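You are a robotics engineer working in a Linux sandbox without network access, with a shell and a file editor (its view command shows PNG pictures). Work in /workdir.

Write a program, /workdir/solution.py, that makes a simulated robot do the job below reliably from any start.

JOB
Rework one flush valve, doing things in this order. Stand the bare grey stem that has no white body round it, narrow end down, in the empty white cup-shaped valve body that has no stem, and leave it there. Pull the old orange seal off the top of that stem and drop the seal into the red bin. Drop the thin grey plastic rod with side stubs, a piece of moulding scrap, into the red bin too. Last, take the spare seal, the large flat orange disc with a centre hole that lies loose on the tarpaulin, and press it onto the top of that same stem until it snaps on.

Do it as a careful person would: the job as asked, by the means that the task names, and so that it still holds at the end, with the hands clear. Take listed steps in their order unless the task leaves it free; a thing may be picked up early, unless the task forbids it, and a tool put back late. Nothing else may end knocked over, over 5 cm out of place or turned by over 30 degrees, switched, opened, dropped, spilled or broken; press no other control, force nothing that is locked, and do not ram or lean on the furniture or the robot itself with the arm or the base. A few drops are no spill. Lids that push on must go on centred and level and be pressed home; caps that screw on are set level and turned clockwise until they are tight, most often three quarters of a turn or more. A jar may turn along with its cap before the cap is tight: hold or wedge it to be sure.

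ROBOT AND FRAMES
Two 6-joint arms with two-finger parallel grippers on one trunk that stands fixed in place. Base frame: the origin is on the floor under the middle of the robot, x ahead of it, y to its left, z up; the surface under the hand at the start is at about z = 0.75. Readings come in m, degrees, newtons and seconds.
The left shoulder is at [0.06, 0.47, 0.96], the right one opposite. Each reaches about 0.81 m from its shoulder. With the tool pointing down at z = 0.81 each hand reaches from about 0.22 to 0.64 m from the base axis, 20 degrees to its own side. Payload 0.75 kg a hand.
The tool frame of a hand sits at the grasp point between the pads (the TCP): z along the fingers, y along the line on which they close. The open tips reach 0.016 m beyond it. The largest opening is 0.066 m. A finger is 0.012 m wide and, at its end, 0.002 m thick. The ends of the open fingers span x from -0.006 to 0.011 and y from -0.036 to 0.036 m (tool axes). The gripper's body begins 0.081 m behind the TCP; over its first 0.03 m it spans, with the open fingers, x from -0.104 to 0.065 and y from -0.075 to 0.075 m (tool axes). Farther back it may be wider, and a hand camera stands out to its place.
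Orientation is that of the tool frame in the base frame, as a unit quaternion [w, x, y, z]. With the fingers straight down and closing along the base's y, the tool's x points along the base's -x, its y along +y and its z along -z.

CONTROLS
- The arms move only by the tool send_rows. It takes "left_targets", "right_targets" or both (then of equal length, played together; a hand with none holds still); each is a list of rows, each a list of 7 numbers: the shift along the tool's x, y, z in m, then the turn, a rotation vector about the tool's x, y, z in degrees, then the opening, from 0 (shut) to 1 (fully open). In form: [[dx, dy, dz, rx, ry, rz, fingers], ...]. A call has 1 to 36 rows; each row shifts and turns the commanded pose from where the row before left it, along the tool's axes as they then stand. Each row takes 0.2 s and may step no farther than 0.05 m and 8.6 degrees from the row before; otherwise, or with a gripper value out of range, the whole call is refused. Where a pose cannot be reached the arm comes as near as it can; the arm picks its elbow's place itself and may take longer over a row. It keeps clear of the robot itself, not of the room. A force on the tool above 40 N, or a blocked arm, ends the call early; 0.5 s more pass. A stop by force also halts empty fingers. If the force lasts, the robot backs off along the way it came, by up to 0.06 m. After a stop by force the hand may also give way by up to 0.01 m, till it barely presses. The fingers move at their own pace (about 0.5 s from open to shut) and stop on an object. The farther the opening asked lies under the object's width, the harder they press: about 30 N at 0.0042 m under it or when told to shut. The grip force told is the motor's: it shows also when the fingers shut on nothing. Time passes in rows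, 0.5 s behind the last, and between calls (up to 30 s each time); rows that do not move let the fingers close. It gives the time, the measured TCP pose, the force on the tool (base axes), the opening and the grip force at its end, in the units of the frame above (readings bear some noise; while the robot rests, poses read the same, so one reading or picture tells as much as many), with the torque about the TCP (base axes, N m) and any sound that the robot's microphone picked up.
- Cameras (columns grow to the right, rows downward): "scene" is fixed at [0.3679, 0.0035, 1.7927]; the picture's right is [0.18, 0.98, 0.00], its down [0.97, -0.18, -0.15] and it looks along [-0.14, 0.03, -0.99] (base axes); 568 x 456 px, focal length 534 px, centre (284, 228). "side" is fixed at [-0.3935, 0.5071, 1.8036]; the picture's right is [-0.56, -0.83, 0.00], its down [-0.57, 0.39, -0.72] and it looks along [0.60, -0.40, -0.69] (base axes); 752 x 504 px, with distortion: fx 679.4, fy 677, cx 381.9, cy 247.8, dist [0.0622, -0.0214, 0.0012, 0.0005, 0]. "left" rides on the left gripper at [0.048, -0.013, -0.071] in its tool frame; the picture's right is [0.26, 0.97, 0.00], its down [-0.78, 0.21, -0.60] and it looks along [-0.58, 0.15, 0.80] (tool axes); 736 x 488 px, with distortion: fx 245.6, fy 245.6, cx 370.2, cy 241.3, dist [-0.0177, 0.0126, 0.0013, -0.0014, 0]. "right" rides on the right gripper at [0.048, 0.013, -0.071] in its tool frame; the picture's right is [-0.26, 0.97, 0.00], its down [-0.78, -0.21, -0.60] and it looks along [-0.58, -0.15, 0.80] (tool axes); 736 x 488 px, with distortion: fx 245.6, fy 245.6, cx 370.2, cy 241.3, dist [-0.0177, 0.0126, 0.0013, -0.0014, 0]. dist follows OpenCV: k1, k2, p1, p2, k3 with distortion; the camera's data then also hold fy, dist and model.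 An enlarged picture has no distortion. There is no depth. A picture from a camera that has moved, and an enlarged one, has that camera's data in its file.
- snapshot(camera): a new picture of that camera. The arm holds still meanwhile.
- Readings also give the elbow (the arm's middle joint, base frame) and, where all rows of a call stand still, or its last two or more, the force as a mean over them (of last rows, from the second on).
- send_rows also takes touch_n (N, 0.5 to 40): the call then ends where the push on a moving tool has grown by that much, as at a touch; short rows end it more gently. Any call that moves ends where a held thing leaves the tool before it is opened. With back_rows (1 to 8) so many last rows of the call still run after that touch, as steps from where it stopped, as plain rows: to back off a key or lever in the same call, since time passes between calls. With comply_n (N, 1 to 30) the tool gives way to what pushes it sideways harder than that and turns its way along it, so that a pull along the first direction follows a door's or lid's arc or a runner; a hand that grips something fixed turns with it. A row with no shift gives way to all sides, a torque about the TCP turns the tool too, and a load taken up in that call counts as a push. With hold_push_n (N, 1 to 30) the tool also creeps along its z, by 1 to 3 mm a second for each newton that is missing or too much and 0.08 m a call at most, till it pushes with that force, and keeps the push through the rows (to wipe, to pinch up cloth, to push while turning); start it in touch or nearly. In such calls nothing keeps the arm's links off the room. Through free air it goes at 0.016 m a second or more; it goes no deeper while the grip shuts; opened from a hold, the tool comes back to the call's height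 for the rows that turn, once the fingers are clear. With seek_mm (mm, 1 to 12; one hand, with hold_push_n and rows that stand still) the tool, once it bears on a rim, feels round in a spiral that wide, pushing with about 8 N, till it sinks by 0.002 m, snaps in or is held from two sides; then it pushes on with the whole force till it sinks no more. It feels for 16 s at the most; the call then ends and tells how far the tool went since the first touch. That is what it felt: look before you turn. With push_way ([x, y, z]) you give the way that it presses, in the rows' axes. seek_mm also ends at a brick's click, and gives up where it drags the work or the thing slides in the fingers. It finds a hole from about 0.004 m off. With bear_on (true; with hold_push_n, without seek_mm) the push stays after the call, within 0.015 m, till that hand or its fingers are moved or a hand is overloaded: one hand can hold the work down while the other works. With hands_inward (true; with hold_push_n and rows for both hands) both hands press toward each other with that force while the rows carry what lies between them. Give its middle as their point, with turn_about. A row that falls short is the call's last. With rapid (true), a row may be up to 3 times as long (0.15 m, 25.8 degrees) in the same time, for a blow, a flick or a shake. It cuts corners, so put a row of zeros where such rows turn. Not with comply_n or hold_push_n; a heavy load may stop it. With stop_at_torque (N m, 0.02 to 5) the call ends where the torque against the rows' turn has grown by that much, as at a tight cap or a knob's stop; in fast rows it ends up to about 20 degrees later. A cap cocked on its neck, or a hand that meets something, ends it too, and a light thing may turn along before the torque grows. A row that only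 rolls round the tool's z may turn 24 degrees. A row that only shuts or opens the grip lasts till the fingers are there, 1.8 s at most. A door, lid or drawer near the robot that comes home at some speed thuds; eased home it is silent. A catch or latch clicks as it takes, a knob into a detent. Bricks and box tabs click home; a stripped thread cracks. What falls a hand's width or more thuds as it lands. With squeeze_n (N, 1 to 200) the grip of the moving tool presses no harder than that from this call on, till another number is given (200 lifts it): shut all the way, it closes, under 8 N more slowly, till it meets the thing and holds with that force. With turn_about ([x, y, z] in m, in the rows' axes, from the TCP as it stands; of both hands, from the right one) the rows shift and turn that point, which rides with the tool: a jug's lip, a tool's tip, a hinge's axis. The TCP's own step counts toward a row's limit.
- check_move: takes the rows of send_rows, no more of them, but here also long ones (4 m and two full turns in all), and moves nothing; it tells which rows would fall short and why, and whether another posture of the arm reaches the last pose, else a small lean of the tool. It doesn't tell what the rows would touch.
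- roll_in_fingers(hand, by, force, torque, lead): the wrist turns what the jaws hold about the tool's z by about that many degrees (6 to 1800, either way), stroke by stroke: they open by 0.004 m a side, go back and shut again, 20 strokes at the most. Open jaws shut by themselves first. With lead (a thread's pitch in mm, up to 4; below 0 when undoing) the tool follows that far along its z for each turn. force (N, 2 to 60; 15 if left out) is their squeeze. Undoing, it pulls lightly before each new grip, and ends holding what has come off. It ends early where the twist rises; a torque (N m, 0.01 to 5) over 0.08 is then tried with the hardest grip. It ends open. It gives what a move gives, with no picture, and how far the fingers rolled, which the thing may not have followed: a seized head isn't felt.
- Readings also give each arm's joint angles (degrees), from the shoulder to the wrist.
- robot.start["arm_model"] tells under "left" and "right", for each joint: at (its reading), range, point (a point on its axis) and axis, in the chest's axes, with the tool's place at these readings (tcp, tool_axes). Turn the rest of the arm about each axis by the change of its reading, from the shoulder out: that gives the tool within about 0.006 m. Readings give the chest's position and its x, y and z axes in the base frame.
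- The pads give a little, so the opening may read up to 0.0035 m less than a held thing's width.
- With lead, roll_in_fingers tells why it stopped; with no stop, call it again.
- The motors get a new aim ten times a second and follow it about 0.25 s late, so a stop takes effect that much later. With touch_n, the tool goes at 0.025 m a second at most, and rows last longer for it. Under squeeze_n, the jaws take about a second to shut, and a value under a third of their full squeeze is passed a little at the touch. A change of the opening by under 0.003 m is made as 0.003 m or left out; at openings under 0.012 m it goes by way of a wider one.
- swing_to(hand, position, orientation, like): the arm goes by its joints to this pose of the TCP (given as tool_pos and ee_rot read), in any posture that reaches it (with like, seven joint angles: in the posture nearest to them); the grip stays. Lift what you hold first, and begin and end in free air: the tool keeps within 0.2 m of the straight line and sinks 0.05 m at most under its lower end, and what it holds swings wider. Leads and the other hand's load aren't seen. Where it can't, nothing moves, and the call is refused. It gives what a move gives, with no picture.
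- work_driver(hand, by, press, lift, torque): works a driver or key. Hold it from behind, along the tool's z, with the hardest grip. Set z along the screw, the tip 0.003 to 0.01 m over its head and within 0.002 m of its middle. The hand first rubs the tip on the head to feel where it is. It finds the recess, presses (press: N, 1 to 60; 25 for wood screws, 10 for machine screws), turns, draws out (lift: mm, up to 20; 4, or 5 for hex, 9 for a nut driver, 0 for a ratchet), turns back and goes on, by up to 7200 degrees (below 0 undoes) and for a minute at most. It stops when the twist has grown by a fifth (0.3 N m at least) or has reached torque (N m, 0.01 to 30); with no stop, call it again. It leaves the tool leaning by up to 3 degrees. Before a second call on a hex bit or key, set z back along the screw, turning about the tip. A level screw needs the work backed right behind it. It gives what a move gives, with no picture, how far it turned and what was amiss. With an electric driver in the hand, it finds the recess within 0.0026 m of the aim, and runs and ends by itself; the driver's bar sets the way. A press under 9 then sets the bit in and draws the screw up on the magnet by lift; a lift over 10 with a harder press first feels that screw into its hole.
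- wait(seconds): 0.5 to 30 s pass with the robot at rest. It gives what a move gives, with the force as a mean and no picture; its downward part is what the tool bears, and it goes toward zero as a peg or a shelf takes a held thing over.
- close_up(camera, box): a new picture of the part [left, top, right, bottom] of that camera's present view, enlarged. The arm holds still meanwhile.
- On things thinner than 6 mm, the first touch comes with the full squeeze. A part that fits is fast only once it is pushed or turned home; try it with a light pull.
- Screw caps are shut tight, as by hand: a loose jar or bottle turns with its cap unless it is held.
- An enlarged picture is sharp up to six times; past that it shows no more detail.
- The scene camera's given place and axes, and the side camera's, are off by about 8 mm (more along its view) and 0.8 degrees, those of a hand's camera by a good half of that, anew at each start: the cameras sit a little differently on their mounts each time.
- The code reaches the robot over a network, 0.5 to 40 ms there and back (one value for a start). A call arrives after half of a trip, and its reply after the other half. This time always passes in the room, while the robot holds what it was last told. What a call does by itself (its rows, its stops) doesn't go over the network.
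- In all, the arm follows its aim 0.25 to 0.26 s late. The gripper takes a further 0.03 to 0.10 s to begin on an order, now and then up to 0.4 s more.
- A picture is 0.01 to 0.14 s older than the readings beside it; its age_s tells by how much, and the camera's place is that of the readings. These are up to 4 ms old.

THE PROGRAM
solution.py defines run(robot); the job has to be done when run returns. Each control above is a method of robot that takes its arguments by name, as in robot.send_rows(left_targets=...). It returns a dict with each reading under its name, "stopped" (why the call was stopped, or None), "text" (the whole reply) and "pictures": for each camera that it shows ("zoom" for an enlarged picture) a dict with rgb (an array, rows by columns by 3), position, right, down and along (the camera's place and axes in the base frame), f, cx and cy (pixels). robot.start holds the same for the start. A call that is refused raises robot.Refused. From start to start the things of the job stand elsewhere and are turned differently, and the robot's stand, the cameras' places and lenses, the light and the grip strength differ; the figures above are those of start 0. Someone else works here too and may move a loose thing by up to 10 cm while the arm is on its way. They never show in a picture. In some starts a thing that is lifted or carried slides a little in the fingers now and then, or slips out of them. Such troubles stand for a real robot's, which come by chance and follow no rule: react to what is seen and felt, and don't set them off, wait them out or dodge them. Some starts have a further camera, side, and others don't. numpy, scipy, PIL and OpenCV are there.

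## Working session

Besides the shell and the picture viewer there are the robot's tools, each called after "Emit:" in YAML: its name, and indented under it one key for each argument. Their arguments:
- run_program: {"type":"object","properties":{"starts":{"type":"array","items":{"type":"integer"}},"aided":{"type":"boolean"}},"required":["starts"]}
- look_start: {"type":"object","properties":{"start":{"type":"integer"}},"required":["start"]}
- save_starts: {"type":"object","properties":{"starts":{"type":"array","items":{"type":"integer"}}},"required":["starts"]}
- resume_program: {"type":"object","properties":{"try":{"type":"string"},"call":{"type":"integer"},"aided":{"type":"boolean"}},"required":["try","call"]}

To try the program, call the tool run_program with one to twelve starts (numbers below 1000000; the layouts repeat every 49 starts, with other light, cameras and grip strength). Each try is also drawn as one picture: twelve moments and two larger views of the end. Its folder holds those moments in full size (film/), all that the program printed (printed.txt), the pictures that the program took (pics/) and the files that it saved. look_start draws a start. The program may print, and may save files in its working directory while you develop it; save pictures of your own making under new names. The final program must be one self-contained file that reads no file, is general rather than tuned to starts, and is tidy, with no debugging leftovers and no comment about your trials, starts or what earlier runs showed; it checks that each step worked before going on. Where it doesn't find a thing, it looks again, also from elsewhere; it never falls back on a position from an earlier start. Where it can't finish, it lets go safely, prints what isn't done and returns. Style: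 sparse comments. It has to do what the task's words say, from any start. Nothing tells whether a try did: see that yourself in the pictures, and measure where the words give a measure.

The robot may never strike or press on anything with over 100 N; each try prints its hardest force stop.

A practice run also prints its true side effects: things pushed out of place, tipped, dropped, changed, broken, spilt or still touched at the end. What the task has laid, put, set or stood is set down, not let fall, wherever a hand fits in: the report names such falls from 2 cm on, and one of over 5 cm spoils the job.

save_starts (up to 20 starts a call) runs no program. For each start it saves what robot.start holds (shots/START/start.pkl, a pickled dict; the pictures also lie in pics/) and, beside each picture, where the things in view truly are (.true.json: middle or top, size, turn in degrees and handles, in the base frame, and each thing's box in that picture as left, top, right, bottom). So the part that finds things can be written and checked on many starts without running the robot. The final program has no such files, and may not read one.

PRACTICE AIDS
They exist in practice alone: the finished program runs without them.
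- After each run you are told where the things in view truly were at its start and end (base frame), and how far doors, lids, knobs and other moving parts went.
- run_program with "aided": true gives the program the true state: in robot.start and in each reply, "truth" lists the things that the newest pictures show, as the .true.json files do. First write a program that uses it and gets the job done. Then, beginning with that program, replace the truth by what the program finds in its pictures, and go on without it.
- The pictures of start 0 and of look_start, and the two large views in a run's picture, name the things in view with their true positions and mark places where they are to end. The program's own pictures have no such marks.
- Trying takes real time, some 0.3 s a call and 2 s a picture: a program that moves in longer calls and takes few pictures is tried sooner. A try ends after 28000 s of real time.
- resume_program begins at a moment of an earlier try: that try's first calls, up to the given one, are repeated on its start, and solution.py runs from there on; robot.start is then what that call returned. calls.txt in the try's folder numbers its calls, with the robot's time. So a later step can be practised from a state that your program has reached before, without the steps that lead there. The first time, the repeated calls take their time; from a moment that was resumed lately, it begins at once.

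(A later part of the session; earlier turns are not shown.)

Emit:
run_program:
  starts: [0]
  aided: true

```text
start 0: the program ran to its end; ended at 135 s after 166 calls; force stops 1, the hardest at 40 N; side effects: open valve was pushed out of place; open valve seal is still touched; picture: runs/018_start0/film.png
truly, at the start (base frame, m): pull-out valve stem middle [0.43, 0.13, 0.869], turned -90.0 degrees; take-apart flush valve middle [0.35, 0.27, 0.809], turned -90.0 degrees; orange seal middle [0.43, 0.13, 0.985], turned -90.0 degrees; reject bin middle [0.32, -0.12, 0.812], turned 0.0 degrees; plastic sprue middle [0.235, 0.135, 0.753], turned 142.0 degrees; spare seal middle [0.5, 0.25, 0.752], turned -90.0 degrees; rubber washer middle [0.527, -0.063, 0.79], turned 25.0 degrees; rubber washer middle [0.507, -0.086, 0.778], turned 122.0 degrees; rubber washer middle [0.514, -0.092, 0.778], turned 87.0 degrees; rubber washer middle [0.538, -0.055, 0.789], turned 144.0 degrees; rubber washer middle [0.521, -0.102, 0.779], turned 82.0 degrees; rubber washer middle [0.527, -0.111, 0.779], turned -179.0 degrees; rubber washer middle [0.536, -0.123, 0.778], turned -121.0 degrees; torn rubber washer middle [0.622, 0.537, 0.786], turned 17.0 degrees; valve base middle [0.622, 0.534, 0.785], turned 17.0 degrees; rubber washer middle [0.589, -0.084, 0.806], turned -51.0 degrees
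truly, at the end (base frame, m): pull-out valve stem middle [0.344, 0.213, 0.869], turned -81.0 degrees; take-apart flush valve middle [0.345, 0.211, 0.809], turned -92.0 degrees; orange seal middle [0.343, 0.215, 0.985], turned -81.0 degrees; reject bin middle [0.32, -0.12, 0.812], turned 0.0 degrees; plastic sprue middle [0.235, 0.135, 0.753], turned 142.0 degrees; spare seal middle [0.5, 0.25, 0.752], turned -90.0 degrees; rubber washer middle [0.527, -0.063, 0.79], turned 25.0 degrees; rubber washer middle [0.538, -0.055, 0.789], turned 144.0 degrees; rubber washer middle [0.507, -0.086, 0.778], turned 122.0 degrees; rubber washer middle [0.514, -0.092, 0.778], turned 87.0 degrees; rubber washer middle [0.521, -0.102, 0.779], turned 82.0 degrees; rubber washer middle [0.562, -0.051, 0.753], turned -99.0 degrees; rubber washer middle [0.527, -0.111, 0.779], turned -179.0 degrees; rubber washer middle [0.589, -0.084, 0.806], turned -51.0 degrees; rubber washer middle [0.562, -0.089, 0.774], turned -118.0 degrees; rubber washer middle [0.582, -0.06, 0.759], turned 46.0 degrees
truly, parts that move: valve stem slides from 0 (shut) to -32 (open) mm: 1.5 at the start, 0.4 to 1.5 on the way, 1.5 at the end
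    raise Trouble(f"the {self.side} arm stopped: {reply['stopped']}")
<run_path>.Trouble: the right arm stopped: stopped in row 2 (right hand): the force on the tool passed its limit at 40 N (the readings are from after the stop) (hand on the other arm); the commanded pose is now the measured one
```

```bash
cd /workdir; ls runs/018_start0; cut -c1-210 runs/018_start0/trace.txt | grep -v "^  File\|^    [a-z~^]"
```

```text
calls.txt
film
film.png
pics
printed.txt
solution.py
trace.txt
   1.6 R fingers 0.3 0.0197
   4.3 R fingers 1 0.0658
   4.3 R mount [ 0.0445  0.0143 -0.0658] 0.83
   9.2 L fingers 0.3 0.02
  11.0 L fingers 1 0.0658
  11.0 L mount [ 0.0509 -0.0127 -0.0688] 0.91
  13.3 L survey stem[0.4317 0.1138 0.985 ] cup[0.3514 0.2535 0.868 ] bin[ 0.3198 -0.1373  0.75  ] spare[0.5004 0.232  0.752 ] sprue[0.2354 0.1176 0.753 ]
  15.7 L locate CUP [0.345  0.2665 0.8687] d [-6.4 13.1  0.7] n [-2.1  2.7] fit 0.89
  18.2 L track [0.3129 0.2904 1.06  ] err [ 2.  -1.3  1.8] off [0.2 0.8 3.1] F [11.2 -9.1  7.1]
  18.2 L locate CUP [0.3449 0.2681 0.8693] d [-0.1  1.6  0.5] n [-0.2  0.1] fit 0.85
  20.2 L locate SEAL [0.4281 0.1248 0.9876] d [-3.6 10.9  2.6] n [ 1.7 -0.4] fit 0.95
  23.1 L track [0.4208 0.1317 1.0367] err [ 0.3  0.2 -0.8] off [ 0.3  0.4 -5.7] F [ 3.5 -4.1  7.5]
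  23.1 L locate SEAL [0.428  0.1257 0.9875] d [-0.1  0.9 -0.1] n [-0.2  0.5] fit 0.97
  24.8 L track [0.425  0.1285 1.0144] err [-0.5 -0.1 -0.6] off [ 0.3  0.9 -7.2] F [ 1.6 -2.6  7.5]
  24.8 L locate SEAL [0.428  0.1255 0.9872] d [ 0.  -0.2 -0.3] n [-0.2  0. ] fit 0.91
  28.7 L track [0.4301 0.1234 0.988 ] err [-0.4  0.2 -0.9] off [ 0.3  0.5 -7.2] F [ 2.  -1.6  6.8]
  30.2 L fingers 0 0.0542
  36.8 L locate CUP [0.3511 0.268  0.865 ] d [ 6.3 -0.1 -4.3] n [-1.3 -1. ] fit 0.71
  38.8 L locate SEAL [0.3378 0.2737 1.136 ] d [ 0.4 -0.1  1.5] n [ 0.  -0.7] fit 0.86
  41.9 L track [0.3468 0.2665 1.1256] err [ 1.  -1.1 -4.5] off [-2.   2.7  2.5] F [11.  -9.6  6.4]
  50.0 L track [0.3468 0.2665 1.0256] err [-1.3  1.2  0.3] off [ 0.8 -1.1 -1.7] F [-8.6  5.6 -4.7]
  58.1 L bear at [ 1.9 -1.1  1.4] free 7.3 F [-0.9 -1.1 14.6] off [ -1.9   2.5 -11.6]
  58.8 L ease [0.3478 0.2661 0.9868] F [-1.4  1.   2.8]
         truth stem[0.35, 0.271, 0.869]/1 cup[0.351, 0.271, 0.809]/0 old[0.348, 0.271, 0.985]/1 spare[0.5, 0.25, 0.752]/0 rod[0.235, 0.135, 0.753]/0
  60.4 L fingers 1 0.0661
  66.0 L track [0.3388 0.2731 1.0334] err [ 0.5  1.2 -0.6] off [ 0.1 -1.1  8.9] F [ 1.  -2.  -9.7]
  67.6 L locate SEAL [0.3502 0.2666 0.9861] d [ 5.4 -1.5 -0.2] n [ 1.2 -0.6] fit 0.92
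  67.6 L locate CUP [0.3503 0.2662 0.8693] d [ 0.1 -0.4  0.2] n [-0.8  0.2] fit 0.64
         truth stem[0.352, 0.271, 0.869]/0 cup[0.351, 0.271, 0.809]/0 old[0.352, 0.271, 0.985]/0 spare[0.5, 0.25, 0.752]/0 rod[0.235, 0.135, 0.753]/0
  68.8 L locate SEAL [0.3504 0.2667 0.9868] d [0.1 0.  0.7] n [ 0.  -0.1] fit 0.89
  73.7 L track [0.346  0.2704 1.0365] err [-0.4  1.1 -0.8] off [-0.9 -2.  -4.6] F [-4.1  2.2 -0.1]
  73.7 L locate SEAL [0.3502 0.2668 0.9865] d [-0.2  0.1 -0.2] n [-0.4  0.1] fit 0.99
  75.4 L track [0.3489 0.2679 1.0137] err [ 1.1 -0.2  0.3] off [-3.2 -0.8 -6.7] F [0.3 0.7 8. ]
  75.4 L locate SEAL [0.3502 0.2668 0.9865] d [ 0.1  0.  -0.1] n [-0.   0.1] fit 0.99
  79.1 L track [0.3525 0.2649 0.987 ] err [ 0.9 -0.  -0.4] off [-2.2 -0.3 -7.3] F [ 2.  -2.1  7.4]
  80.6 L fingers 0 0.0539
  84.2 L track [0.3534 0.2648 0.9885] err [-0.6  0.4 -0.2] off [ 2.8 -2.3  3.2] F [-3.2  1.  -3.8]
  95.1 L track [0.3289 0.1992 0.9883] err [0.9 1.6 0. ] off [-1.  -4.1 -1.5] F [-9.3 11.6 -6.1]
  98.1 L bear at [ 1.7 -1.5  0.4] free 4 F [ 4.7 -7.3 11.3] off [-3.   1.5 -6.9]
  98.9 L ease [0.3305 0.2001 0.9857] F [ 1.4 -2.   1.3]
 100.4 L fingers 1 0.0658
 105.7 L track [0.3245 0.2055 1.0345] err [ 0.1 -0.6 -0.2] off [-0.4 -0.7 11.4] F [-0.8 -1.5 -9.9]
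 107.3 L locate SEAL [0.3334 0.1998 0.9862] d [ 7.1 -1.1 -0.3] n [ 0.9 -0. ] fit 1.00
 107.3 L locate CUP [0.3342 0.1987 0.8691] d [ 0.8 -1.1 -0.1] n [-1.   0.4] fit 0.63
         truth stem[0.335, 0.205, 0.869]/0 cup[0.335, 0.204, 0.809]/0 old[0.335, 0.205, 0.985]/0 spare[0.5, 0.25, 0.752]/0 rod[0.235, 0.135, 0.753]/0
         truth stem[0.335, 0.205, 0.869]/0 cup[0.335, 0.204, 0.809]/0 old[0.335, 0.205, 0.985]/0 spare[0.5, 0.25, 0.752]/0 rod[0.235, 0.135, 0.753]/0
 109.1 L locate SEAL [0.334  0.2001 0.9872] d [0.6 0.3 1.1] n [ 0.1 -0.2] fit 1.00
 113.9 L track [0.3321 0.2055 1.037 ] err [-2.   1.7 -1.3] off [ 3.1 -2.2 -2.9] F [-11.    7.8  -6.8]
 113.9 L locate SEAL [0.3337 0.2005 0.9866] d [-0.3  0.4 -0.6] n [-0.4  0.4] fit 0.96
 115.6 L track [0.3331 0.2021 1.0137] err [ 0.5  0.9 -0.4] off [-0.6 -2.  -8.9] F [0.9 0.  7.4]
 115.6 L locate SEAL [0.3336 0.2002 0.9865] d [-0.  -0.2 -0. ] n [0.  0.2] fit 0.97
 119.4 L track [0.3346 0.1975 0.9871] err [-0.5  0.8 -0.5] off [-2.5 -2.3 -6.7] F [ 2.  -0.5  7.1]
 121.0 L fingers 0 0.0539
 126.1 R swing [0.2769 0.0621 0.9751] [67.7, 21.4, 0.0, 113.6, -0.4, -36.3, 0.3]
 127.1 R locate SEAL_FROM_BELOW [0.3772 0.2464 1.0097] d [43.5 46.1 23.1] n [ 7.6 -1.3] fit 0.42
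 134.9 R   TEXT stops so far: 1, the hardest at 40 N
 134.9 R   TEXT stopped in row 2 (right hand): the force on the tool passed its limit at 40 N (the readings are from after the stop) (hand on the other arm); the commanded pose is now the measured one
Traceback (most recent call last):
<run_path>.Trouble: the right arm stopped: stopped in row 2 (right hand): the force on the tool passed its limit at 40 N (the readings are from after the stop) (hand on the other arm); the commanded pose is now
```

View /workdir/runs/018_start0/film.png

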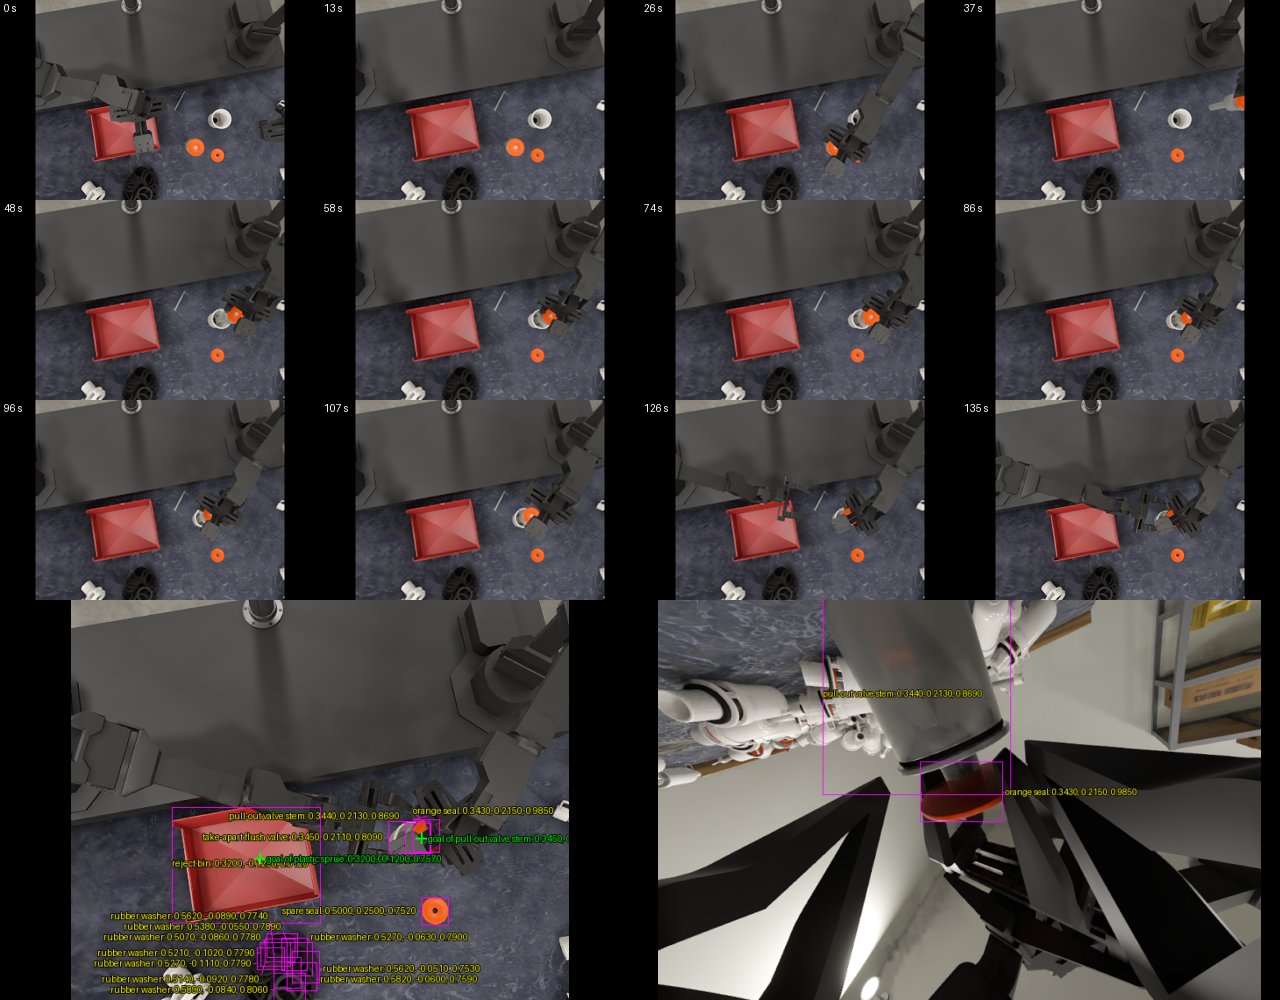

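```bash
cd /workdir && wc -l src/*.py && cat mk.sh && cat src/a_head.py src/b_vision.py
```

```text
   61 src/a_head.py
  286 src/b_vision.py
  193 src/c_hand.py
  139 src/d_plan.py
  406 src/e_job.py
   51 src/z_debug.py
 1136 total
#!/bin/bash
# ./mk.sh [final|truth|trace] [extra.py]
cd /workdir
cat src/[a-y]_*.py > solution.py
if [ "$1" != final ]; then
  [ "$1" = truth ] && echo "DEBUG_TRUTH = True" >> solution.py || echo "DEBUG_TRUTH = False" >> solution.py
  [ -n "$2" ] && cat $2 >> solution.py
  cat src/z_debug.py >> solution.py
fi
python3 -m py_compile solution.py
"""Rework one flush valve: stem into its body, old seal and sprue into the bin, spare seal on."""
from collections import namedtuple
from itertools import product
from types import SimpleNamespace

import cv2
import numpy as np
from scipy.ndimage import map_coordinates
from scipy.optimize import least_squares
from scipy.spatial.transform import Rotation

UP = np.array([0, 0, 1.0])
FLAT = np.array([1, 1, 0.0])
TABLE = 0.75
BENCH = ((0.16, -0.42), (0.76, 0.50))

# Round parts: outline as (radius, height) about a centre, that centre's height, and colour.
Round = namedtuple("Round", "outline height paint")
DISC = ((0.0283, 0.00175), (0.029, 0.0009), (0.029, -0.0009), (0.0283, -0.00175))
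SEAL = Round(DISC, 0.235, "orange")
SEAL_FROM_BELOW = Round(DISC, 0.235, "red")
SPARE = Round(DISC, 0.002, "orange")
FLANGE = Round(((0.029, 0), (0.0295, -0.001), (0.0295, -0.003)), 0.211, "pale")
CUP = Round(((0.0385, 0), (0.039, -0.001), (0.039, -0.012), (0.034, -0.108), (0.028, -0.118)),
            0.118, "pale")
SPRUE_LENGTH, SPRUE_RADIUS = 0.099, 0.003
BIN_SIZE = np.array([0.20, 0.26, 0.125])


class Trouble(Exception):
    """A step did not go as it should."""


def norm(v):
    return float(np.linalg.norm(v))


def unit(v):
    return np.asarray(v, float) / np.linalg.norm(v)


def turn(rotvec):
    return Rotation.from_rotvec(rotvec).as_matrix()


def rotvec(matrix):
    return Rotation.from_matrix(matrix).as_rotvec()


def bearing(angle):
    return np.array([np.cos(angle), np.sin(angle), 0])


def tilt_to(axis):
    side = np.cross(UP, axis)
    return turn(side / max(norm(side), 1e-12) * np.arctan2(norm(side), axis[2]))


def degrees_between(a, b):
    return np.degrees(np.arccos(np.clip(unit(a) @ unit(b), -1, 1)))


# ---------------------------------------------------------------- seeing

def blur(image, sigma):
    return cv2.GaussianBlur(image, (0, 0), sigma)


def sample(image, uv):
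    return map_coordinates(image, [uv[..., 1], uv[..., 0]], order=1, mode="nearest")


def peaks(score, count, spacing):
    score = score.copy()
    for _ in range(count):
        i, j = np.unravel_index(score.argmax(), score.shape)
        yield i, j, score[i, j]
        score[max(0, i - spacing):i + spacing, max(0, j - spacing):j + spacing] = -9


def edges(image, uv, normal, reach):
    """The steepest rise along each normal, to a fraction of a pixel, and its height."""
    offsets = np.arange(-reach, reach + 0.1, 0.25)
    line = uv[:, None] + offsets[None, :, None] * normal[:, None]
    rise = sample(image, line + normal[:, None]) - sample(image, line - normal[:, None])
    best = rise.argmax(1)
    i, j = np.arange(len(best)), np.clip(best, 2, len(offsets) - 3)
    a, b, c = rise[i, j - 2], rise[i, j], rise[i, j + 2]
    shift = offsets[j] + 0.5 * np.clip((a - c) / np.minimum(2 * (a - 2 * b + c), -1e-9), -1, 1)
    return uv + shift[:, None] * normal, b * (j == best)


class View:
    """A picture with the pose of its camera."""

    def __init__(self, picture, axes=None, place=None):
        self.rgb = picture["rgb"]
        self.size = np.array(self.rgb.shape[1::-1])
        given = np.column_stack([picture["right"], picture["down"], picture["along"]])
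        self.axes = given if axes is None else axes
        self.place = np.array(picture["position"], float) if place is None else place
        self.focal = np.array([picture["f"], picture.get("fy", picture["f"])])
        self.middle = np.array([picture["cx"], picture["cy"]])
        self.dist = picture.get("dist")

    def pixels(self, rays):
        xy = rays[..., :2] / np.maximum(rays[..., 2:], 1e-3)
        if self.dist is not None:
            k1, k2, p1, p2, k3 = self.dist
            x, y = xy[..., 0], xy[..., 1]
            r = np.minimum(x * x + y * y, 4)
            xy = np.stack([x * k + 2 * p1 * x * y + p2 * (r + 2 * x * x),
                           y * k + p1 * (r + 2 * y * y) + 2 * p2 * x * y], -1)
        return xy * self.focal + self.middle

    def project(self, points):
        return self.pixels((np.asarray(points) - self.place) @ self.axes)

    def inside(self, uv, margin=0):
        return ((uv > margin) & (uv < self.size - 1 - margin)).all(-1)

    def scale(self, point):
        return self.focal[0] / max((point - self.place) @ self.axes[:, 2], 0.03)

    def paint(self, name):
        r, g, b = cv2.split(self.rgb.astype("f4"))
        if name == "pale":
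            return np.minimum(np.minimum(r, g), b) / 255
        amount = {"red": r - g, "orange": np.minimum(r - b, 4 * (g - b)),
                  "crimson": r - g - 2 * np.maximum(g - b - 0.05 * r, 0)}[name]
        return np.clip(amount / (r + 40), 0, 1)

    def plan(self, image, z, area, cell):
        """The image laid flat on the plane at height z: values, where seen, and the points."""
        (x0, y0), (x1, y1) = area
        x, y = np.meshgrid(np.arange(x0, x1, cell), np.arange(y0, y1, cell), indexing="ij")
        points = np.stack([x, y, np.full_like(x, z)], -1)
        uv = self.project(points)
        smooth = blur(image, np.clip(0.4 * cell * self.scale(points.mean((0, 1))), 0.3, 3))
        return sample(smooth, uv), self.inside(uv), points


def around(point, radius):
    return point[:2] - radius, point[:2] + radius


def silhouette(view, part, centre, axis, count=120):
    """Points on a round part's outline, in its own frame, and their outward normals in the view."""
    a = np.linspace(0, 2 * np.pi, 180, endpoint=False)
    points = np.concatenate([np.c_[r * np.cos(a), r * np.sin(a), 0 * a + z] for r, z in part.outline])
    uv = view.project(points @ tilt_to(axis).T + centre)
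    hull = cv2.convexHull(uv.astype("f4"), returnPoints=False)[:, 0]
    hull = np.r_[hull, hull[0]]
    sides = np.diff(uv[hull], axis=0)
    lengths = np.linalg.norm(sides, axis=1) + 1e-9
    ends = np.cumsum(lengths)
    along = (np.arange(count) + 0.5) / count * ends[-1]
    i = np.searchsorted(ends, along)
    w = ((ends[i] - along) / lengths[i])[:, None]
    return (points[hull[i]] * w + points[hull[i + 1]] * (1 - w),
            np.c_[sides[i, 1], -sides[i, 0]] / lengths[i, None])


def fit_round(view, image, part, centre, axis=UP, stiffness=3):
    """Centre and axis of a round part from its outline; fit is the share of the outline found."""
    base, state = tilt_to(axis), np.r_[centre, 0, 0]

    def place(points, s):
        return view.project(points @ tilt_to(unit(base @ [s[3], s[4], 1])).T + s[:3])

    widest = np.clip(0.004 * view.scale(centre), 3, 14)
    for reach in np.geomspace(widest, 2.5, 4):
        points, out = silhouette(view, part, state[:3], unit(base @ [state[3], state[4], 1]))
        found, rise = edges(image, place(points, state), -out, reach)
        ok = (rise > 0.05) & view.inside(found, 3)
        if ok.sum() < 25:
            return None
        result = least_squares(
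            lambda s: np.r_[((place(points[ok], s) - found[ok]) * out[ok]).sum(1), s[3:] * stiffness],
            state, x_scale=[1e-3] * 3 + [0.02] * 2, loss="cauchy", f_scale=max(0.5, reach / 6),
            max_nfev=25)
        state = result.x
    return SimpleNamespace(centre=state[:3], axis=unit(base @ [state[3], state[4], 1]),
                           fit=(abs(result.fun[:-2]) < 1).sum() / len(points))


def locate_round(view, part, guess, span, axis=UP):
    """The round part within span of a guess, whatever its height."""
    image = view.paint(part.paint)
    distance, radius = norm(guess - view.place), part.outline[1][0]
    ray = unit(guess - view.place)
    across = unit(np.cross(view.axes[:, 1], ray))
    steps = np.arange(-span, span + 1e-9, radius / 10)
    shifts = np.stack(np.meshgrid(steps, steps, distance * np.linspace(-0.18, 0.18, 7)), -1)
    shifts = shifts.reshape(-1, 3) @ np.array([across, np.cross(ray, across), ray])
    points, out = silhouette(view, part, guess, axis, 32)
    width = max(1.5, 0.1 * radius * view.scale(guess))
    soft = blur(image, width / 2)
    uv = view.project((points @ tilt_to(axis).T + guess)[None] + shifts[:, None])
    step = np.clip(sample(soft, uv - width * out) - sample(soft, uv + width * out), -0.2, 0.2)
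    best = (step * view.inside(uv)).mean(1).argmax()
    return fit_round(view, blur(image, 1), part, guess + shifts[best], axis)


def find_round(view, part, area):
    """The best upright round part at its proper height anywhere in the area, or None."""
    cell, radius, image = 0.002, part.outline[1][0], view.paint(part.paint)
    flat, seen, points = view.plan(image, TABLE + part.height, area, cell)
    slope = np.gradient(blur(flat, 1))
    size = np.hypot(*slope) + 0.02
    x, y = np.mgrid[-26:27, -26:27] * cell
    r = np.hypot(x, y) + 1e-9
    ring = np.exp(-0.5 * ((r - radius) / cell) ** 2)
    score = sum(cv2.filter2D((g * seen / size).astype("f4"), -1, -ring * k / r / ring.sum(),
                             borderType=cv2.BORDER_CONSTANT) for g, k in zip(slope, (x, y)))
    best, sharp = None, blur(image, 0.8)
    for i, j, value in peaks(score, 6, 12):
        found = fit_round(view, sharp, part, points[i, j], stiffness=30) if value > 0.2 else None
        if found is None or found.fit < 0.6 or degrees_between(found.axis, UP) > 12:
            continue
        ray = found.centre - view.place
        if abs(found.centre[2] - points[i, j, 2]) > 0.02 + 0.05 * norm(ray):
            continue
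        if part.paint == "orange":
            a = np.linspace(0, 2 * np.pi, 24)
            face = found.centre + 0.013 * np.c_[np.cos(a), np.sin(a), 0 * a]
            if np.median(sample(image, view.project(face))) < 0.3:
                continue
        found.centre = view.place + ray * (points[i, j, 2] - view.place[2]) / ray[2]
        found.rank = found.fit + value
        if found.rank > (best.rank if best else 1.15):
            best = found
    return best


def find_sprue(view, area, z=TABLE + SPRUE_RADIUS, shortest=0.085):
    """The thin pale rod on the plane at height z: its centre, direction and seen length."""
    cell = 0.001
    flat, seen, points = view.plan(view.paint("pale"), z, area, cell)
    ridge = cv2.morphologyEx(np.log(flat + 0.04), cv2.MORPH_TOPHAT,
                             cv2.getStructuringElement(cv2.MORPH_ELLIPSE, (17, 17)))
    best, red = None, view.paint("red")
    for level in (0.3, 0.4, 0.5, 0.65, 0.8):
        count, labels, stats, _ = cv2.connectedComponentsWithStats(((ridge > level) & seen).astype("u1"))
        for k in range(1, count):
            if not 150 < stats[k, cv2.CC_STAT_AREA] < 1100:
                continue
            blob = labels == k
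            middle = points[blob].mean(0)
            along, across, _ = np.linalg.svd(points[blob] - middle, full_matrices=False)[2]
            s, t = (points[blob] - middle) @ along, (points[blob] - middle) @ across
            length = np.ptp(s)
            if not shortest < length < 0.116 or t.std() > 0.0032:
                continue
            centre = middle + along * (s.max() + s.min()) / 2
            line = centre + np.linspace(-0.4, 0.4, 20)[:, None] * length * along
            on, left, right = (sample(flat, ((line + d * across)[:, :2] - area[0])[:, ::-1] / cell)
                               for d in (0, 0.009, -0.009))
            contrast = np.percentile(np.log((on + 0.04) / (np.maximum(left, right) + 0.04)), 25)
            rank = contrast - 10 * abs(length - SPRUE_LENGTH) - abs(contrast / 2 - level) / 4
            grey = np.median(sample(red, view.project(line))) < 0.12
            if grey and np.median(on) > 0.25 and contrast > 0.3 and rank > (best.rank if best else 0):
                best = SimpleNamespace(centre=centre, axis=along, length=length, rank=rank)
    return best


def bin_corners(centre, yaw):
    shape = [(x * w, y * w, z) for x, y in product((-0.5, 0.5), repeat=2) for z, w in ((0, 0.94), (1, 0.99))]
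    return (shape * BIN_SIZE) @ turn(yaw * UP).T + [centre[0], centre[1], TABLE]


def find_bin(view):
    red = cv2.morphologyEx((view.paint("crimson") > 0.3).astype("u1"), cv2.MORPH_OPEN, np.ones((3, 3)))
    flat, seen, points = view.plan(red.astype("f4"), TABLE + 0.06, BENCH, 0.005)
    share = cv2.boxFilter((flat * seen).astype("f4"), -1, (41, 41), borderType=cv2.BORDER_CONSTANT)
    i, j, value = next(peaks(share, 1, 1))
    if value < 0.4:
        return None
    count, labels, stats, _ = cv2.connectedComponentsWithStats(red)
    near = np.zeros_like(red)
    cv2.fillConvexPoly(near, cv2.convexHull(view.project(bin_corners(points[i, j], 0)).astype("i4")), 1)
    parts = [k for k in np.unique(labels[near > 0]) if k and stats[k, cv2.CC_STAT_AREA] > 60]
    outline = cv2.convexHull(np.argwhere(np.isin(labels, parts))[:, ::-1].astype("f4"))[:, 0]
    ways = np.array([bearing(a)[:2] for a in np.linspace(0, 2 * np.pi, 72, endpoint=False)]).T
    extent = (outline @ ways).max(0)
    whole = view.inside(outline[(outline @ ways).argmax(0)], 2)

    def misfit(s):
        return ((view.project(bin_corners(s, s[2])) @ ways).max(0) - extent)[whole]

    tolerance = 0.004 * view.scale(points[i, j])
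    result = min((least_squares(misfit, [*points[i, j, :2], yaw], x_scale=[0.01, 0.01, 0.1],
                                loss="cauchy", f_scale=tolerance) for yaw in np.arange(4) * np.pi / 4),
                 key=lambda r: r.cost)
    fit = (abs(result.fun) < 2 * tolerance).sum() / len(whole)
    return SimpleNamespace(centre=np.r_[result.x[:2], TABLE], yaw=result.x[2], fit=fit) if fit > 0.5 else None


def fingertip_outline(gap):
    points, tangents = [], []
    for side in (-1, 1):
        y = side * gap / 2
        corners = np.array([[0.0130, y + side * 0.01065, -0.006], [0.0084, y + side * 0.0013, 0.016],
                            [0.0084, y, 0.016], [-0.0018, y, 0.016],
                            [-0.0091, y + side * 0.00195, -0.006]])
        for a, b, count in ((0, 1, 14), (2, 3, 10), (3, 4, 14)):
            for w in np.linspace(0.12, 0.88, count):
                points.append(corners[a] * (1 - w) + corners[b] * w)
                tangents.append(side * unit(corners[b] - corners[a]))
    return np.array(points), np.array(tangents)


def fit_mount(views, gaps):
    """A hand camera's true pose in the tool frame, from where it sees the fingertips."""
    shots = []
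    for view, gap in zip(views, gaps):
        points, tangents = fingertip_outline(gap)
        way = view.project(points + 1e-4 * tangents) - view.project(points)
        normals = np.c_[-way[:, 1], way[:, 0]] / np.linalg.norm(way, axis=1)[:, None]
        shots.append((view, (points - view.place) @ view.axes, normals,
                      np.log(view.rgb.max(2).astype("f4") + 12)))
    shifts = np.mgrid[-14:14.1:0.8, -12:12.1:0.8, -26:26:2].reshape(3, -1).T / 1000
    score = 0
    for view, rays, normals, image in shots:
        uv, soft = view.pixels(rays[None, ::2] - shifts[:, None]), blur(image, 2.5)
        step = sample(soft, uv + 4 * normals[::2]) - sample(soft, uv - 4 * normals[::2])
        score = score + np.clip(step, -0.3, 0.3).mean(1)
    error = np.r_[shifts[score.argmax()], 0, 0, 0]
    spread = np.array([0.006, 0.006, 0.012, 0.009, 0.009, 0.009])

    def place(view, rays, e):
        return view.pixels((rays - e[:3]) @ turn(e[3:]))

    for reach in (10, 6, 3):
        found = [edges(blur(image, 1), place(view, rays, error), normals, reach)
                 for view, rays, normals, image in shots]
        result = least_squares(
            lambda e: np.concatenate([((place(view, rays, e) - uv) * normals).sum(1)[rise > 0.1]
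                                      for (view, rays, normals, _), (uv, rise) in zip(shots, found)]
                                     + [e / spread]),
            error, x_scale=1e-3, loss="soft_l1", f_scale=0.7)
        error = result.x
    view = views[0]
    return SimpleNamespace(axes=view.axes @ turn(error[3:]), place=view.place + view.axes @ error[:3],
                           fit=(abs(result.fun[:-6]) < 1).sum() / sum(len(shot[1]) for shot in shots))
```

```bash
cd /workdir && cat src/c_hand.py src/d_plan.py
```

```text
# ---------------------------------------------------------------- moving

UPPER_ARM, FOREARM, WRIST, CRANK = 0.3058, 0.30, 0.20, 11.23
STRETCH = 0.57
PAD = np.array([0.003, 0, 0])
TIP, FULL_GAP = 0.016, 0.066


def tool(heading, pitch):
    """Tool axes that lean from straight down toward a heading (radians) by pitch (degrees)."""
    return turn(heading * UP) @ turn([0, -np.radians(pitch), 0]) @ np.diag([-1.0, 1, -1])


def posture(shoulder, place, axes):
    """Where elbow and wrist lie for a tool pose, and how far the arm is stretched and bent."""
    wrist = place - WRIST * axes[:, 2]
    span = wrist - shoulder
    out, stretch = unit(span * FLAT), norm(span)
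    cosine = (stretch ** 2 + UPPER_ARM ** 2 - FOREARM ** 2) / (2 * stretch * UPPER_ARM)
    upper = np.arctan2(span @ out, span[2]) - np.arccos(min(cosine, 1))
    elbow = shoulder + UPPER_ARM * (np.sin(upper) * out + np.cos(upper) * UP)
    hinge = np.cross(wrist - elbow, axes[:, 2])
    return SimpleNamespace(
        wrist=wrist, elbow=elbow, stretch=stretch, heading=np.arctan2(out[1], out[0]),
        upper=np.degrees(upper), lower=degrees_between(wrist - elbow, UP),
        bend=degrees_between(wrist - elbow, axes[:, 2]),
        twist=degrees_between(hinge, np.cross(UP, out)), roll=degrees_between(hinge, axes[:, 1]))


class Hand:
    """One arm. Its joints stick and sag, so exact moves go in short steps against the readings."""

    def __init__(self, robot, side):
        self.robot, self.side, self.heard = robot, side, ""
        start = robot.start
        self.shoulder = np.add(start["chest position"], start["arm_model"][side]["point"][1])
        self.picture = start["pictures"][side]
        self.read(start)
        self.aim, self.aim_axes = self.place, self.read_axes
        self.opening = min(1.0, self.gap / FULL_GAP)
        self.lean = np.eye(3)
        camera = View(self.picture)
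        self.mount = SimpleNamespace(axes=self.axes.T @ camera.axes, fit=0,
                                     place=self.axes.T @ (camera.place - self.place))

    def read(self, reply):
        w, x, y, z = reply[self.side + "_ee_rot"]
        self.read_axes = Rotation.from_quat([x, y, z, w]).as_matrix()
        self.place = np.array(reply[self.side + "_tool_pos"])
        self.force = np.array(reply[self.side + "_contact_force"])
        self.gap = reply[self.side + "_finger_gap"]
        self.reply = reply

    @property
    def axes(self):
        """The true tool axes: the read ones, put right by what the camera saw of level things."""
        return self.lean @ self.read_axes

    @property
    def holding(self):
        return self.opening == 0 and self.gap > 0.001

    def heading(self, point):
        return np.arctan2(point[1] - self.shoulder[1], point[0] - self.shoulder[0])

    def stretch(self, place, axes):
        return posture(self.shoulder, place, axes).stretch

    def send(self, rows):
        for first in range(0, len(rows), 36):
            reply = self.robot.send_rows(**{self.side + "_targets": rows[first:first + 36]})
            self.read(reply)
            self.heard += "".join(line for line in reply["text"].splitlines() if line.startswith("heard"))
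            if reply["stopped"]:
                self.aim, self.aim_axes = self.place, self.read_axes
                raise Trouble(f"the {self.side} arm stopped: {reply['stopped']}")

    def command(self, aim, aim_axes, step=0.03):
        shift, spin = aim - self.aim, rotvec(self.aim_axes.T @ aim_axes)
        count = int(max(norm(shift) / step, np.degrees(norm(spin)) / 6)) + 1
        rows = []
        for _ in range(count):
            rows.append([*map(float, self.aim_axes.T @ shift / count),
                         *map(float, np.degrees(spin) / count), float(self.opening)])
            self.aim_axes = self.aim_axes @ turn(spin / count)
        self.aim = np.array(aim, float)
        self.send(rows)

    def move(self, place, axes=None, step=0.03):
        self.command(place, self.aim_axes if axes is None else self.lean.T @ axes, step)

    def nudge(self, shift, axes=None):
        spin = np.zeros(3) if axes is None else rotvec(axes @ self.axes.T)
        self.command(self.aim + shift, turn(0.6 * spin) @ self.aim_axes, 0.012)
        if norm(self.aim - self.place) > 0.075:
            raise Trouble(f"the {self.side} arm does not follow")

    def track(self, place, axes, step=0.008, slack=0.0012):
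        """Follow a straight line in steps and come to rest within slack of its end."""
        start = self.place
        count = int(norm(place - start) / step) + 1
        for i in range(1, count + 16):
            error = start + (place - start) * min(1, i / count) - self.place
            if i > count:
                near = abs(error) < slack
                if near.all() and norm(rotvec(axes @ self.axes.T)) < 0.012:
                    return
                error = error * np.where(near, 0.4, 1)
            self.nudge(error, axes)

    def bear_down(self, contact, axes, force, until=None):
        """Sink onto what lies at the contact point and push; returns the unloaded force reading."""
        free = self.force[2]
        for _ in range(60):
            height = self.place[2] - contact[2]
            if height > 0.006:
                free = max(free, self.force[2]) if self.force[2] < 16 else free
            free = max(free, 4)
            if self.force[2] > free + force or norm(self.force) > 37 or (until and until in self.heard):
                return free
            if height < -0.025:
                break
            steer = 0.7 if self.force[2] < free + 3 else 0
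            self.nudge(steer * (contact - self.place) * FLAT - np.clip(height / 3, 0.002, 0.008) * UP,
                       axes if steer else None)
        raise Trouble("nothing was felt under the hand")

    def ease(self):
        """Take a downward push off without lifting."""
        for _ in range(20):
            if self.force[2] < 6:
                return
            self.nudge(np.clip(0.0004 * self.force[2], 0.002, 0.008) * UP)

    def swing(self, place, axes):
        """Go by the joints, which may carry the wrist through its straight position."""
        axes = self.lean.T @ axes
        arm = posture(self.shoulder, place, axes)
        like = [np.degrees(arm.heading) * (-1 if self.side == "left" else 1), arm.upper - CRANK, 0,
                arm.lower - arm.upper + CRANK, 0, degrees_between(axes[:, 2], UP) - arm.lower, 0]
        x, y, z, w = map(float, Rotation.from_matrix(axes).as_quat())
        self.read(self.robot.swing_to(hand=self.side, position=[*map(float, place)],
                                      orientation=[w, x, y, z], like=[*map(float, like)]))
        self.aim, self.aim_axes = np.array(place), axes

    def fingers(self, opening):
        self.opening = opening
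        self.send([[0, 0, 0, 0, 0, 0, float(opening)]] * 4)

    def view(self, picture, place=None, axes=None):
        place, axes = (self.place, self.axes) if place is None else (place, axes)
        return View(picture, axes @ self.mount.axes, place + axes @ self.mount.place)

    def look(self):
        return self.view(self.robot.snapshot(camera=self.side)["pictures"][self.side])

    def zoom(self, point, radius):
        whole = self.view(self.picture)
        ray = unit(point - whole.place)
        across = unit(np.cross(ray, whole.axes[:, 1]))
        a = np.linspace(0, 2 * np.pi, 13)[:, None]
        uv = whole.project(point + radius * (np.cos(a) * across + np.sin(a) * np.cross(ray, across)))
        low = np.clip(uv.min(0), 0, whole.size - 40)
        high = np.clip(uv.max(0), low + 40, whole.size)
        box = [int(v) for v in (*low, *high)]
        return self.view(self.robot.close_up(camera=self.side, box=box)["pictures"]["zoom"])

    def locate(self, part, guess, span, least=0.6, axis=UP, level=True):
        """A round part near the guess. One that stands level also shows how the hand leans."""
        depth = part.outline[-1][1]
        view = self.zoom(guess + 0.35 * depth * UP, span + part.outline[1][0] - 0.2 * depth + 0.003)
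        found = locate_round(view, part, guess, span, axis)
        if found is None or found.fit < least or degrees_between(found.axis, axis) > (9 if level else 30):
            return None
        if level:
            correction = tilt_to(found.axis).T
            self.lean = correction @ self.lean
            found.centre = self.place + correction @ (found.centre - self.place)
        return found

    def calibrate(self):
        left = self.picture["cx"] - (140 if self.side == "left" else 160)
        box = [int(left), int(self.picture["cy"] - 141), int(left + 300), int(self.picture["cy"] + 59)]
        views, gaps = [], []
        for opening in (0.3, 1):
            self.fingers(opening)
            view = View(self.robot.close_up(camera=self.side, box=box)["pictures"]["zoom"])
            view.axes, view.place = self.read_axes.T @ view.axes, self.read_axes.T @ (view.place - self.place)
            views.append(view)
            gaps.append(self.gap)
        self.mount = max(self.mount, fit_mount(views, gaps), key=lambda mount: mount.fit)


# ---------------------------------------------------------------- keeping clear

CLEAR_HEIGHT = 1.06
STAND_FRONT, STAND_TOP = 0.18, 0.825


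def box_points(x, y, z):
    ranges = [np.linspace(low, high, int((high - low) / 0.025) + 2) for low, high in (x, y, z)]
    return np.array(list(product(*ranges)))


HAND_BODY = np.concatenate([
    box_points((-0.033, 0.033), (-0.076, 0.076), (-0.112, -0.068)),
    box_points((0.030, 0.065), (-0.028, 0.005), (-0.088, -0.060)),
    box_points((-0.112, -0.040), (-0.024, 0.024), (-0.148, -0.090)),
    box_points((-0.032, 0.032), (-0.032, 0.032), (-0.225, -0.112))])


def finger_points(gap):
    return np.array([(0.003 + x * width, side * (gap / 2 + thickness), z)
                     for x, side in product((-1, 1), repeat=2)
                     for z, width, thickness in ((TIP, 0.006, 0.002), (-0.006, 0.012, 0.011),
                                                 (-0.03, 0.02, 0.022), (-0.058, 0.029, 0.028))])


def beyond(*overhangs):
    """Signed distance from a solid, given how far points lie outside each pair of its faces."""
    overhangs = np.array(overhangs)
    return np.linalg.norm(np.maximum(overhangs, 0), axis=0) + np.minimum(overhangs.max(0), 0)


def off_segment(points, a, b):
    points, a, b = points * FLAT, a * FLAT, b * FLAT
    share = np.clip((points - a) @ (b - a) / max((b - a) @ (b - a), 1e-9), 0, 1)
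    return np.linalg.norm(points - a - share[..., None] * (b - a), axis=-1)


class Room:
    """What an arm has to keep clear of: the robot's stand, the bin and the valve."""

    def __init__(self, reject_bin, valve, shift=np.zeros(3)):
        self.bin, self.bin_axes = reject_bin.centre + shift * FLAT, turn(reject_bin.yaw * UP)
        self.valve = valve + shift * FLAT

    def off_bin(self, points):
        local = (points - self.bin) @ self.bin_axes
        return beyond(*(abs(local[..., k]) - BIN_SIZE[k] / 2 for k in (0, 1)), local[..., 2] - BIN_SIZE[2])

    def distance(self, points):
        out, height = np.linalg.norm((points - self.valve) * FLAT, axis=-1), points[..., 2] - TABLE
        return np.min([self.off_bin(points), beyond(points[..., 0] - STAND_FRONT, points[..., 2] - STAND_TOP),
                       beyond(out - 0.039, height - CUP.height), beyond(out - 0.03, height - 0.24)], axis=0)

    def clearance(self, hand, place, axes, gap):
        """The hand's and forearm's least distance from things; -1 where the arm can't take the pose."""
        arm = posture(hand.shoulder, place, axes)
        if arm.stretch > STRETCH + 0.01 or not 20 < arm.bend < 118 or arm.twist > 70 or arm.roll > 145:
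            return -1
        forearm = np.linspace(arm.wrist, arm.elbow, 12)
        body = np.r_[HAND_BODY, finger_points(gap)] @ axes.T + place
        return min(self.distance(body).min(), self.distance(forearm).min() - 0.033)

    def way_in(self, hand, place, axes, gap):
        """The best point at a clear height from which a straight move leads to the pose."""
        def worth(entry):
            least = min(self.clearance(hand, p, axes, gap) for p in np.linspace(place, entry, 7))
            return min(least, 0.035) - 0.05 * norm((entry - place) * FLAT), least, entry

        above = place * FLAT + (CLEAR_HEIGHT - 0.02) * UP
        entries = [above] + [above + far * bearing(k * np.pi / 6)
                             for far in (0.05, 0.1, 0.16) for k in range(12)]
        return max(map(worth, entries), key=lambda option: option[0])[1:]

    def choose(self, hand, grasps):
        """The grasp that best joins ease (a low cost) with clearance, and its way in."""
        def worth(grasp):
            return 40 * min(grasp.clearance, 0.03) - grasp.cost - 3 * (grasp.clearance < 0.008)

        for grasp in grasps:
            grasp.clearance = self.clearance(hand, grasp.place, grasp.axes, grasp.gap)
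        best = None
        for grasp in sorted(grasps, key=worth, reverse=True)[:25]:
            if best is not None and worth(grasp) <= worth(best):
                break
            least, grasp.entry = self.way_in(hand, grasp.place + 0.03 * UP, grasp.axes, grasp.gap)
            grasp.clearance = min(grasp.clearance, least)
            best = grasp if best is None else max(best, grasp, key=worth)
        best.worth = worth(best)
        return best


def table_grasp(point, axes, gap, cost):
    """The pose in which the fingertips' lowest corners touch the table either side of a point."""
    slope = -axes[2, 0]
    corner = np.array([PAD[0] + 0.003 * np.clip(10 * slope, -1, 1), 0, TIP])
    return SimpleNamespace(offset=0.002 * abs(slope) * UP - axes @ corner, axes=axes, gap=gap, cost=cost,
                           place=point * FLAT + (TABLE + 0.002 * abs(slope)) * UP - axes @ corner)


def disc_grasps(hand, centre):
    return [table_grasp(centre, tool(hand.heading(centre) + np.radians(swivel), pitch), FULL_GAP,
                        (pitch / 22) ** 2 + abs(swivel) / 300)
            for swivel in range(-135, 136, 15) for pitch in range(-25, 26, 5)]


def rod_grasps(rod, room):
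    """Grasps across the rod; one set askew swings it square as the fingers shut."""
    grasps = []
    for along, flip, skew, pitch in product((0, -0.02, 0.02, -0.034, 0.034), (0, np.pi),
                                            (0, -20, 20, -35, 35, -50, 50, -62, 62), range(-45, 46, 9)):
        spin = np.radians(skew)
        point = rod.centre + along * rod.axis
        ends = point + np.outer([-0.05 - along, 0.05 - along], turn(spin * UP) @ rod.axis)
        if skew and room.distance(ends).min() < 0.008:
            continue
        heading = np.arctan2(rod.axis[1], rod.axis[0]) + flip + spin
        gap = min(FULL_GAP, (0.026 + 0.008 * abs(np.sin(spin))) / np.cos(spin))
        grasp = table_grasp(point, tool(heading, pitch), gap,
                            (pitch / 50) ** 2 + (skew / 55) ** 2 + (along / 0.055) ** 2)
        grasp.along = along * rod.axis
        grasps.append(grasp)
    return grasps


def work_spot(room, left, right, loose):
    """The handiest place for the valve that both hands reach, past the loose things (point, radius)."""
    def cost(spot):
        reach = norm((spot - right.shoulder) * FLAT)
        total = norm(spot - room.valve) + 8 * max(0, reach - 0.725) + 8 * max(0, 0.6 - reach)
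        total += 3 * max(0, norm((spot - left.shoulder) * FLAT) - 0.53) + 8 * max(0, 0.25 - spot[0])
        total += 3 * max(0, 0.14 - room.off_bin(spot * FLAT + TABLE * UP))
        brush = [0.05 + radius - off_segment(point, room.valve, spot) for point, radius in loose]
        crowd = [0.12 - norm((point - spot) * FLAT) for point, _ in loose]
        return total + (8 * max([0] + brush) + 0.7 * max([0] + crowd)) * (norm(spot - room.valve) > 0)

    return min((room.valve + far * bearing(k * np.pi / 18)
                for far in np.arange(0, 0.22, 0.01) for k in range(36)), key=cost)
```

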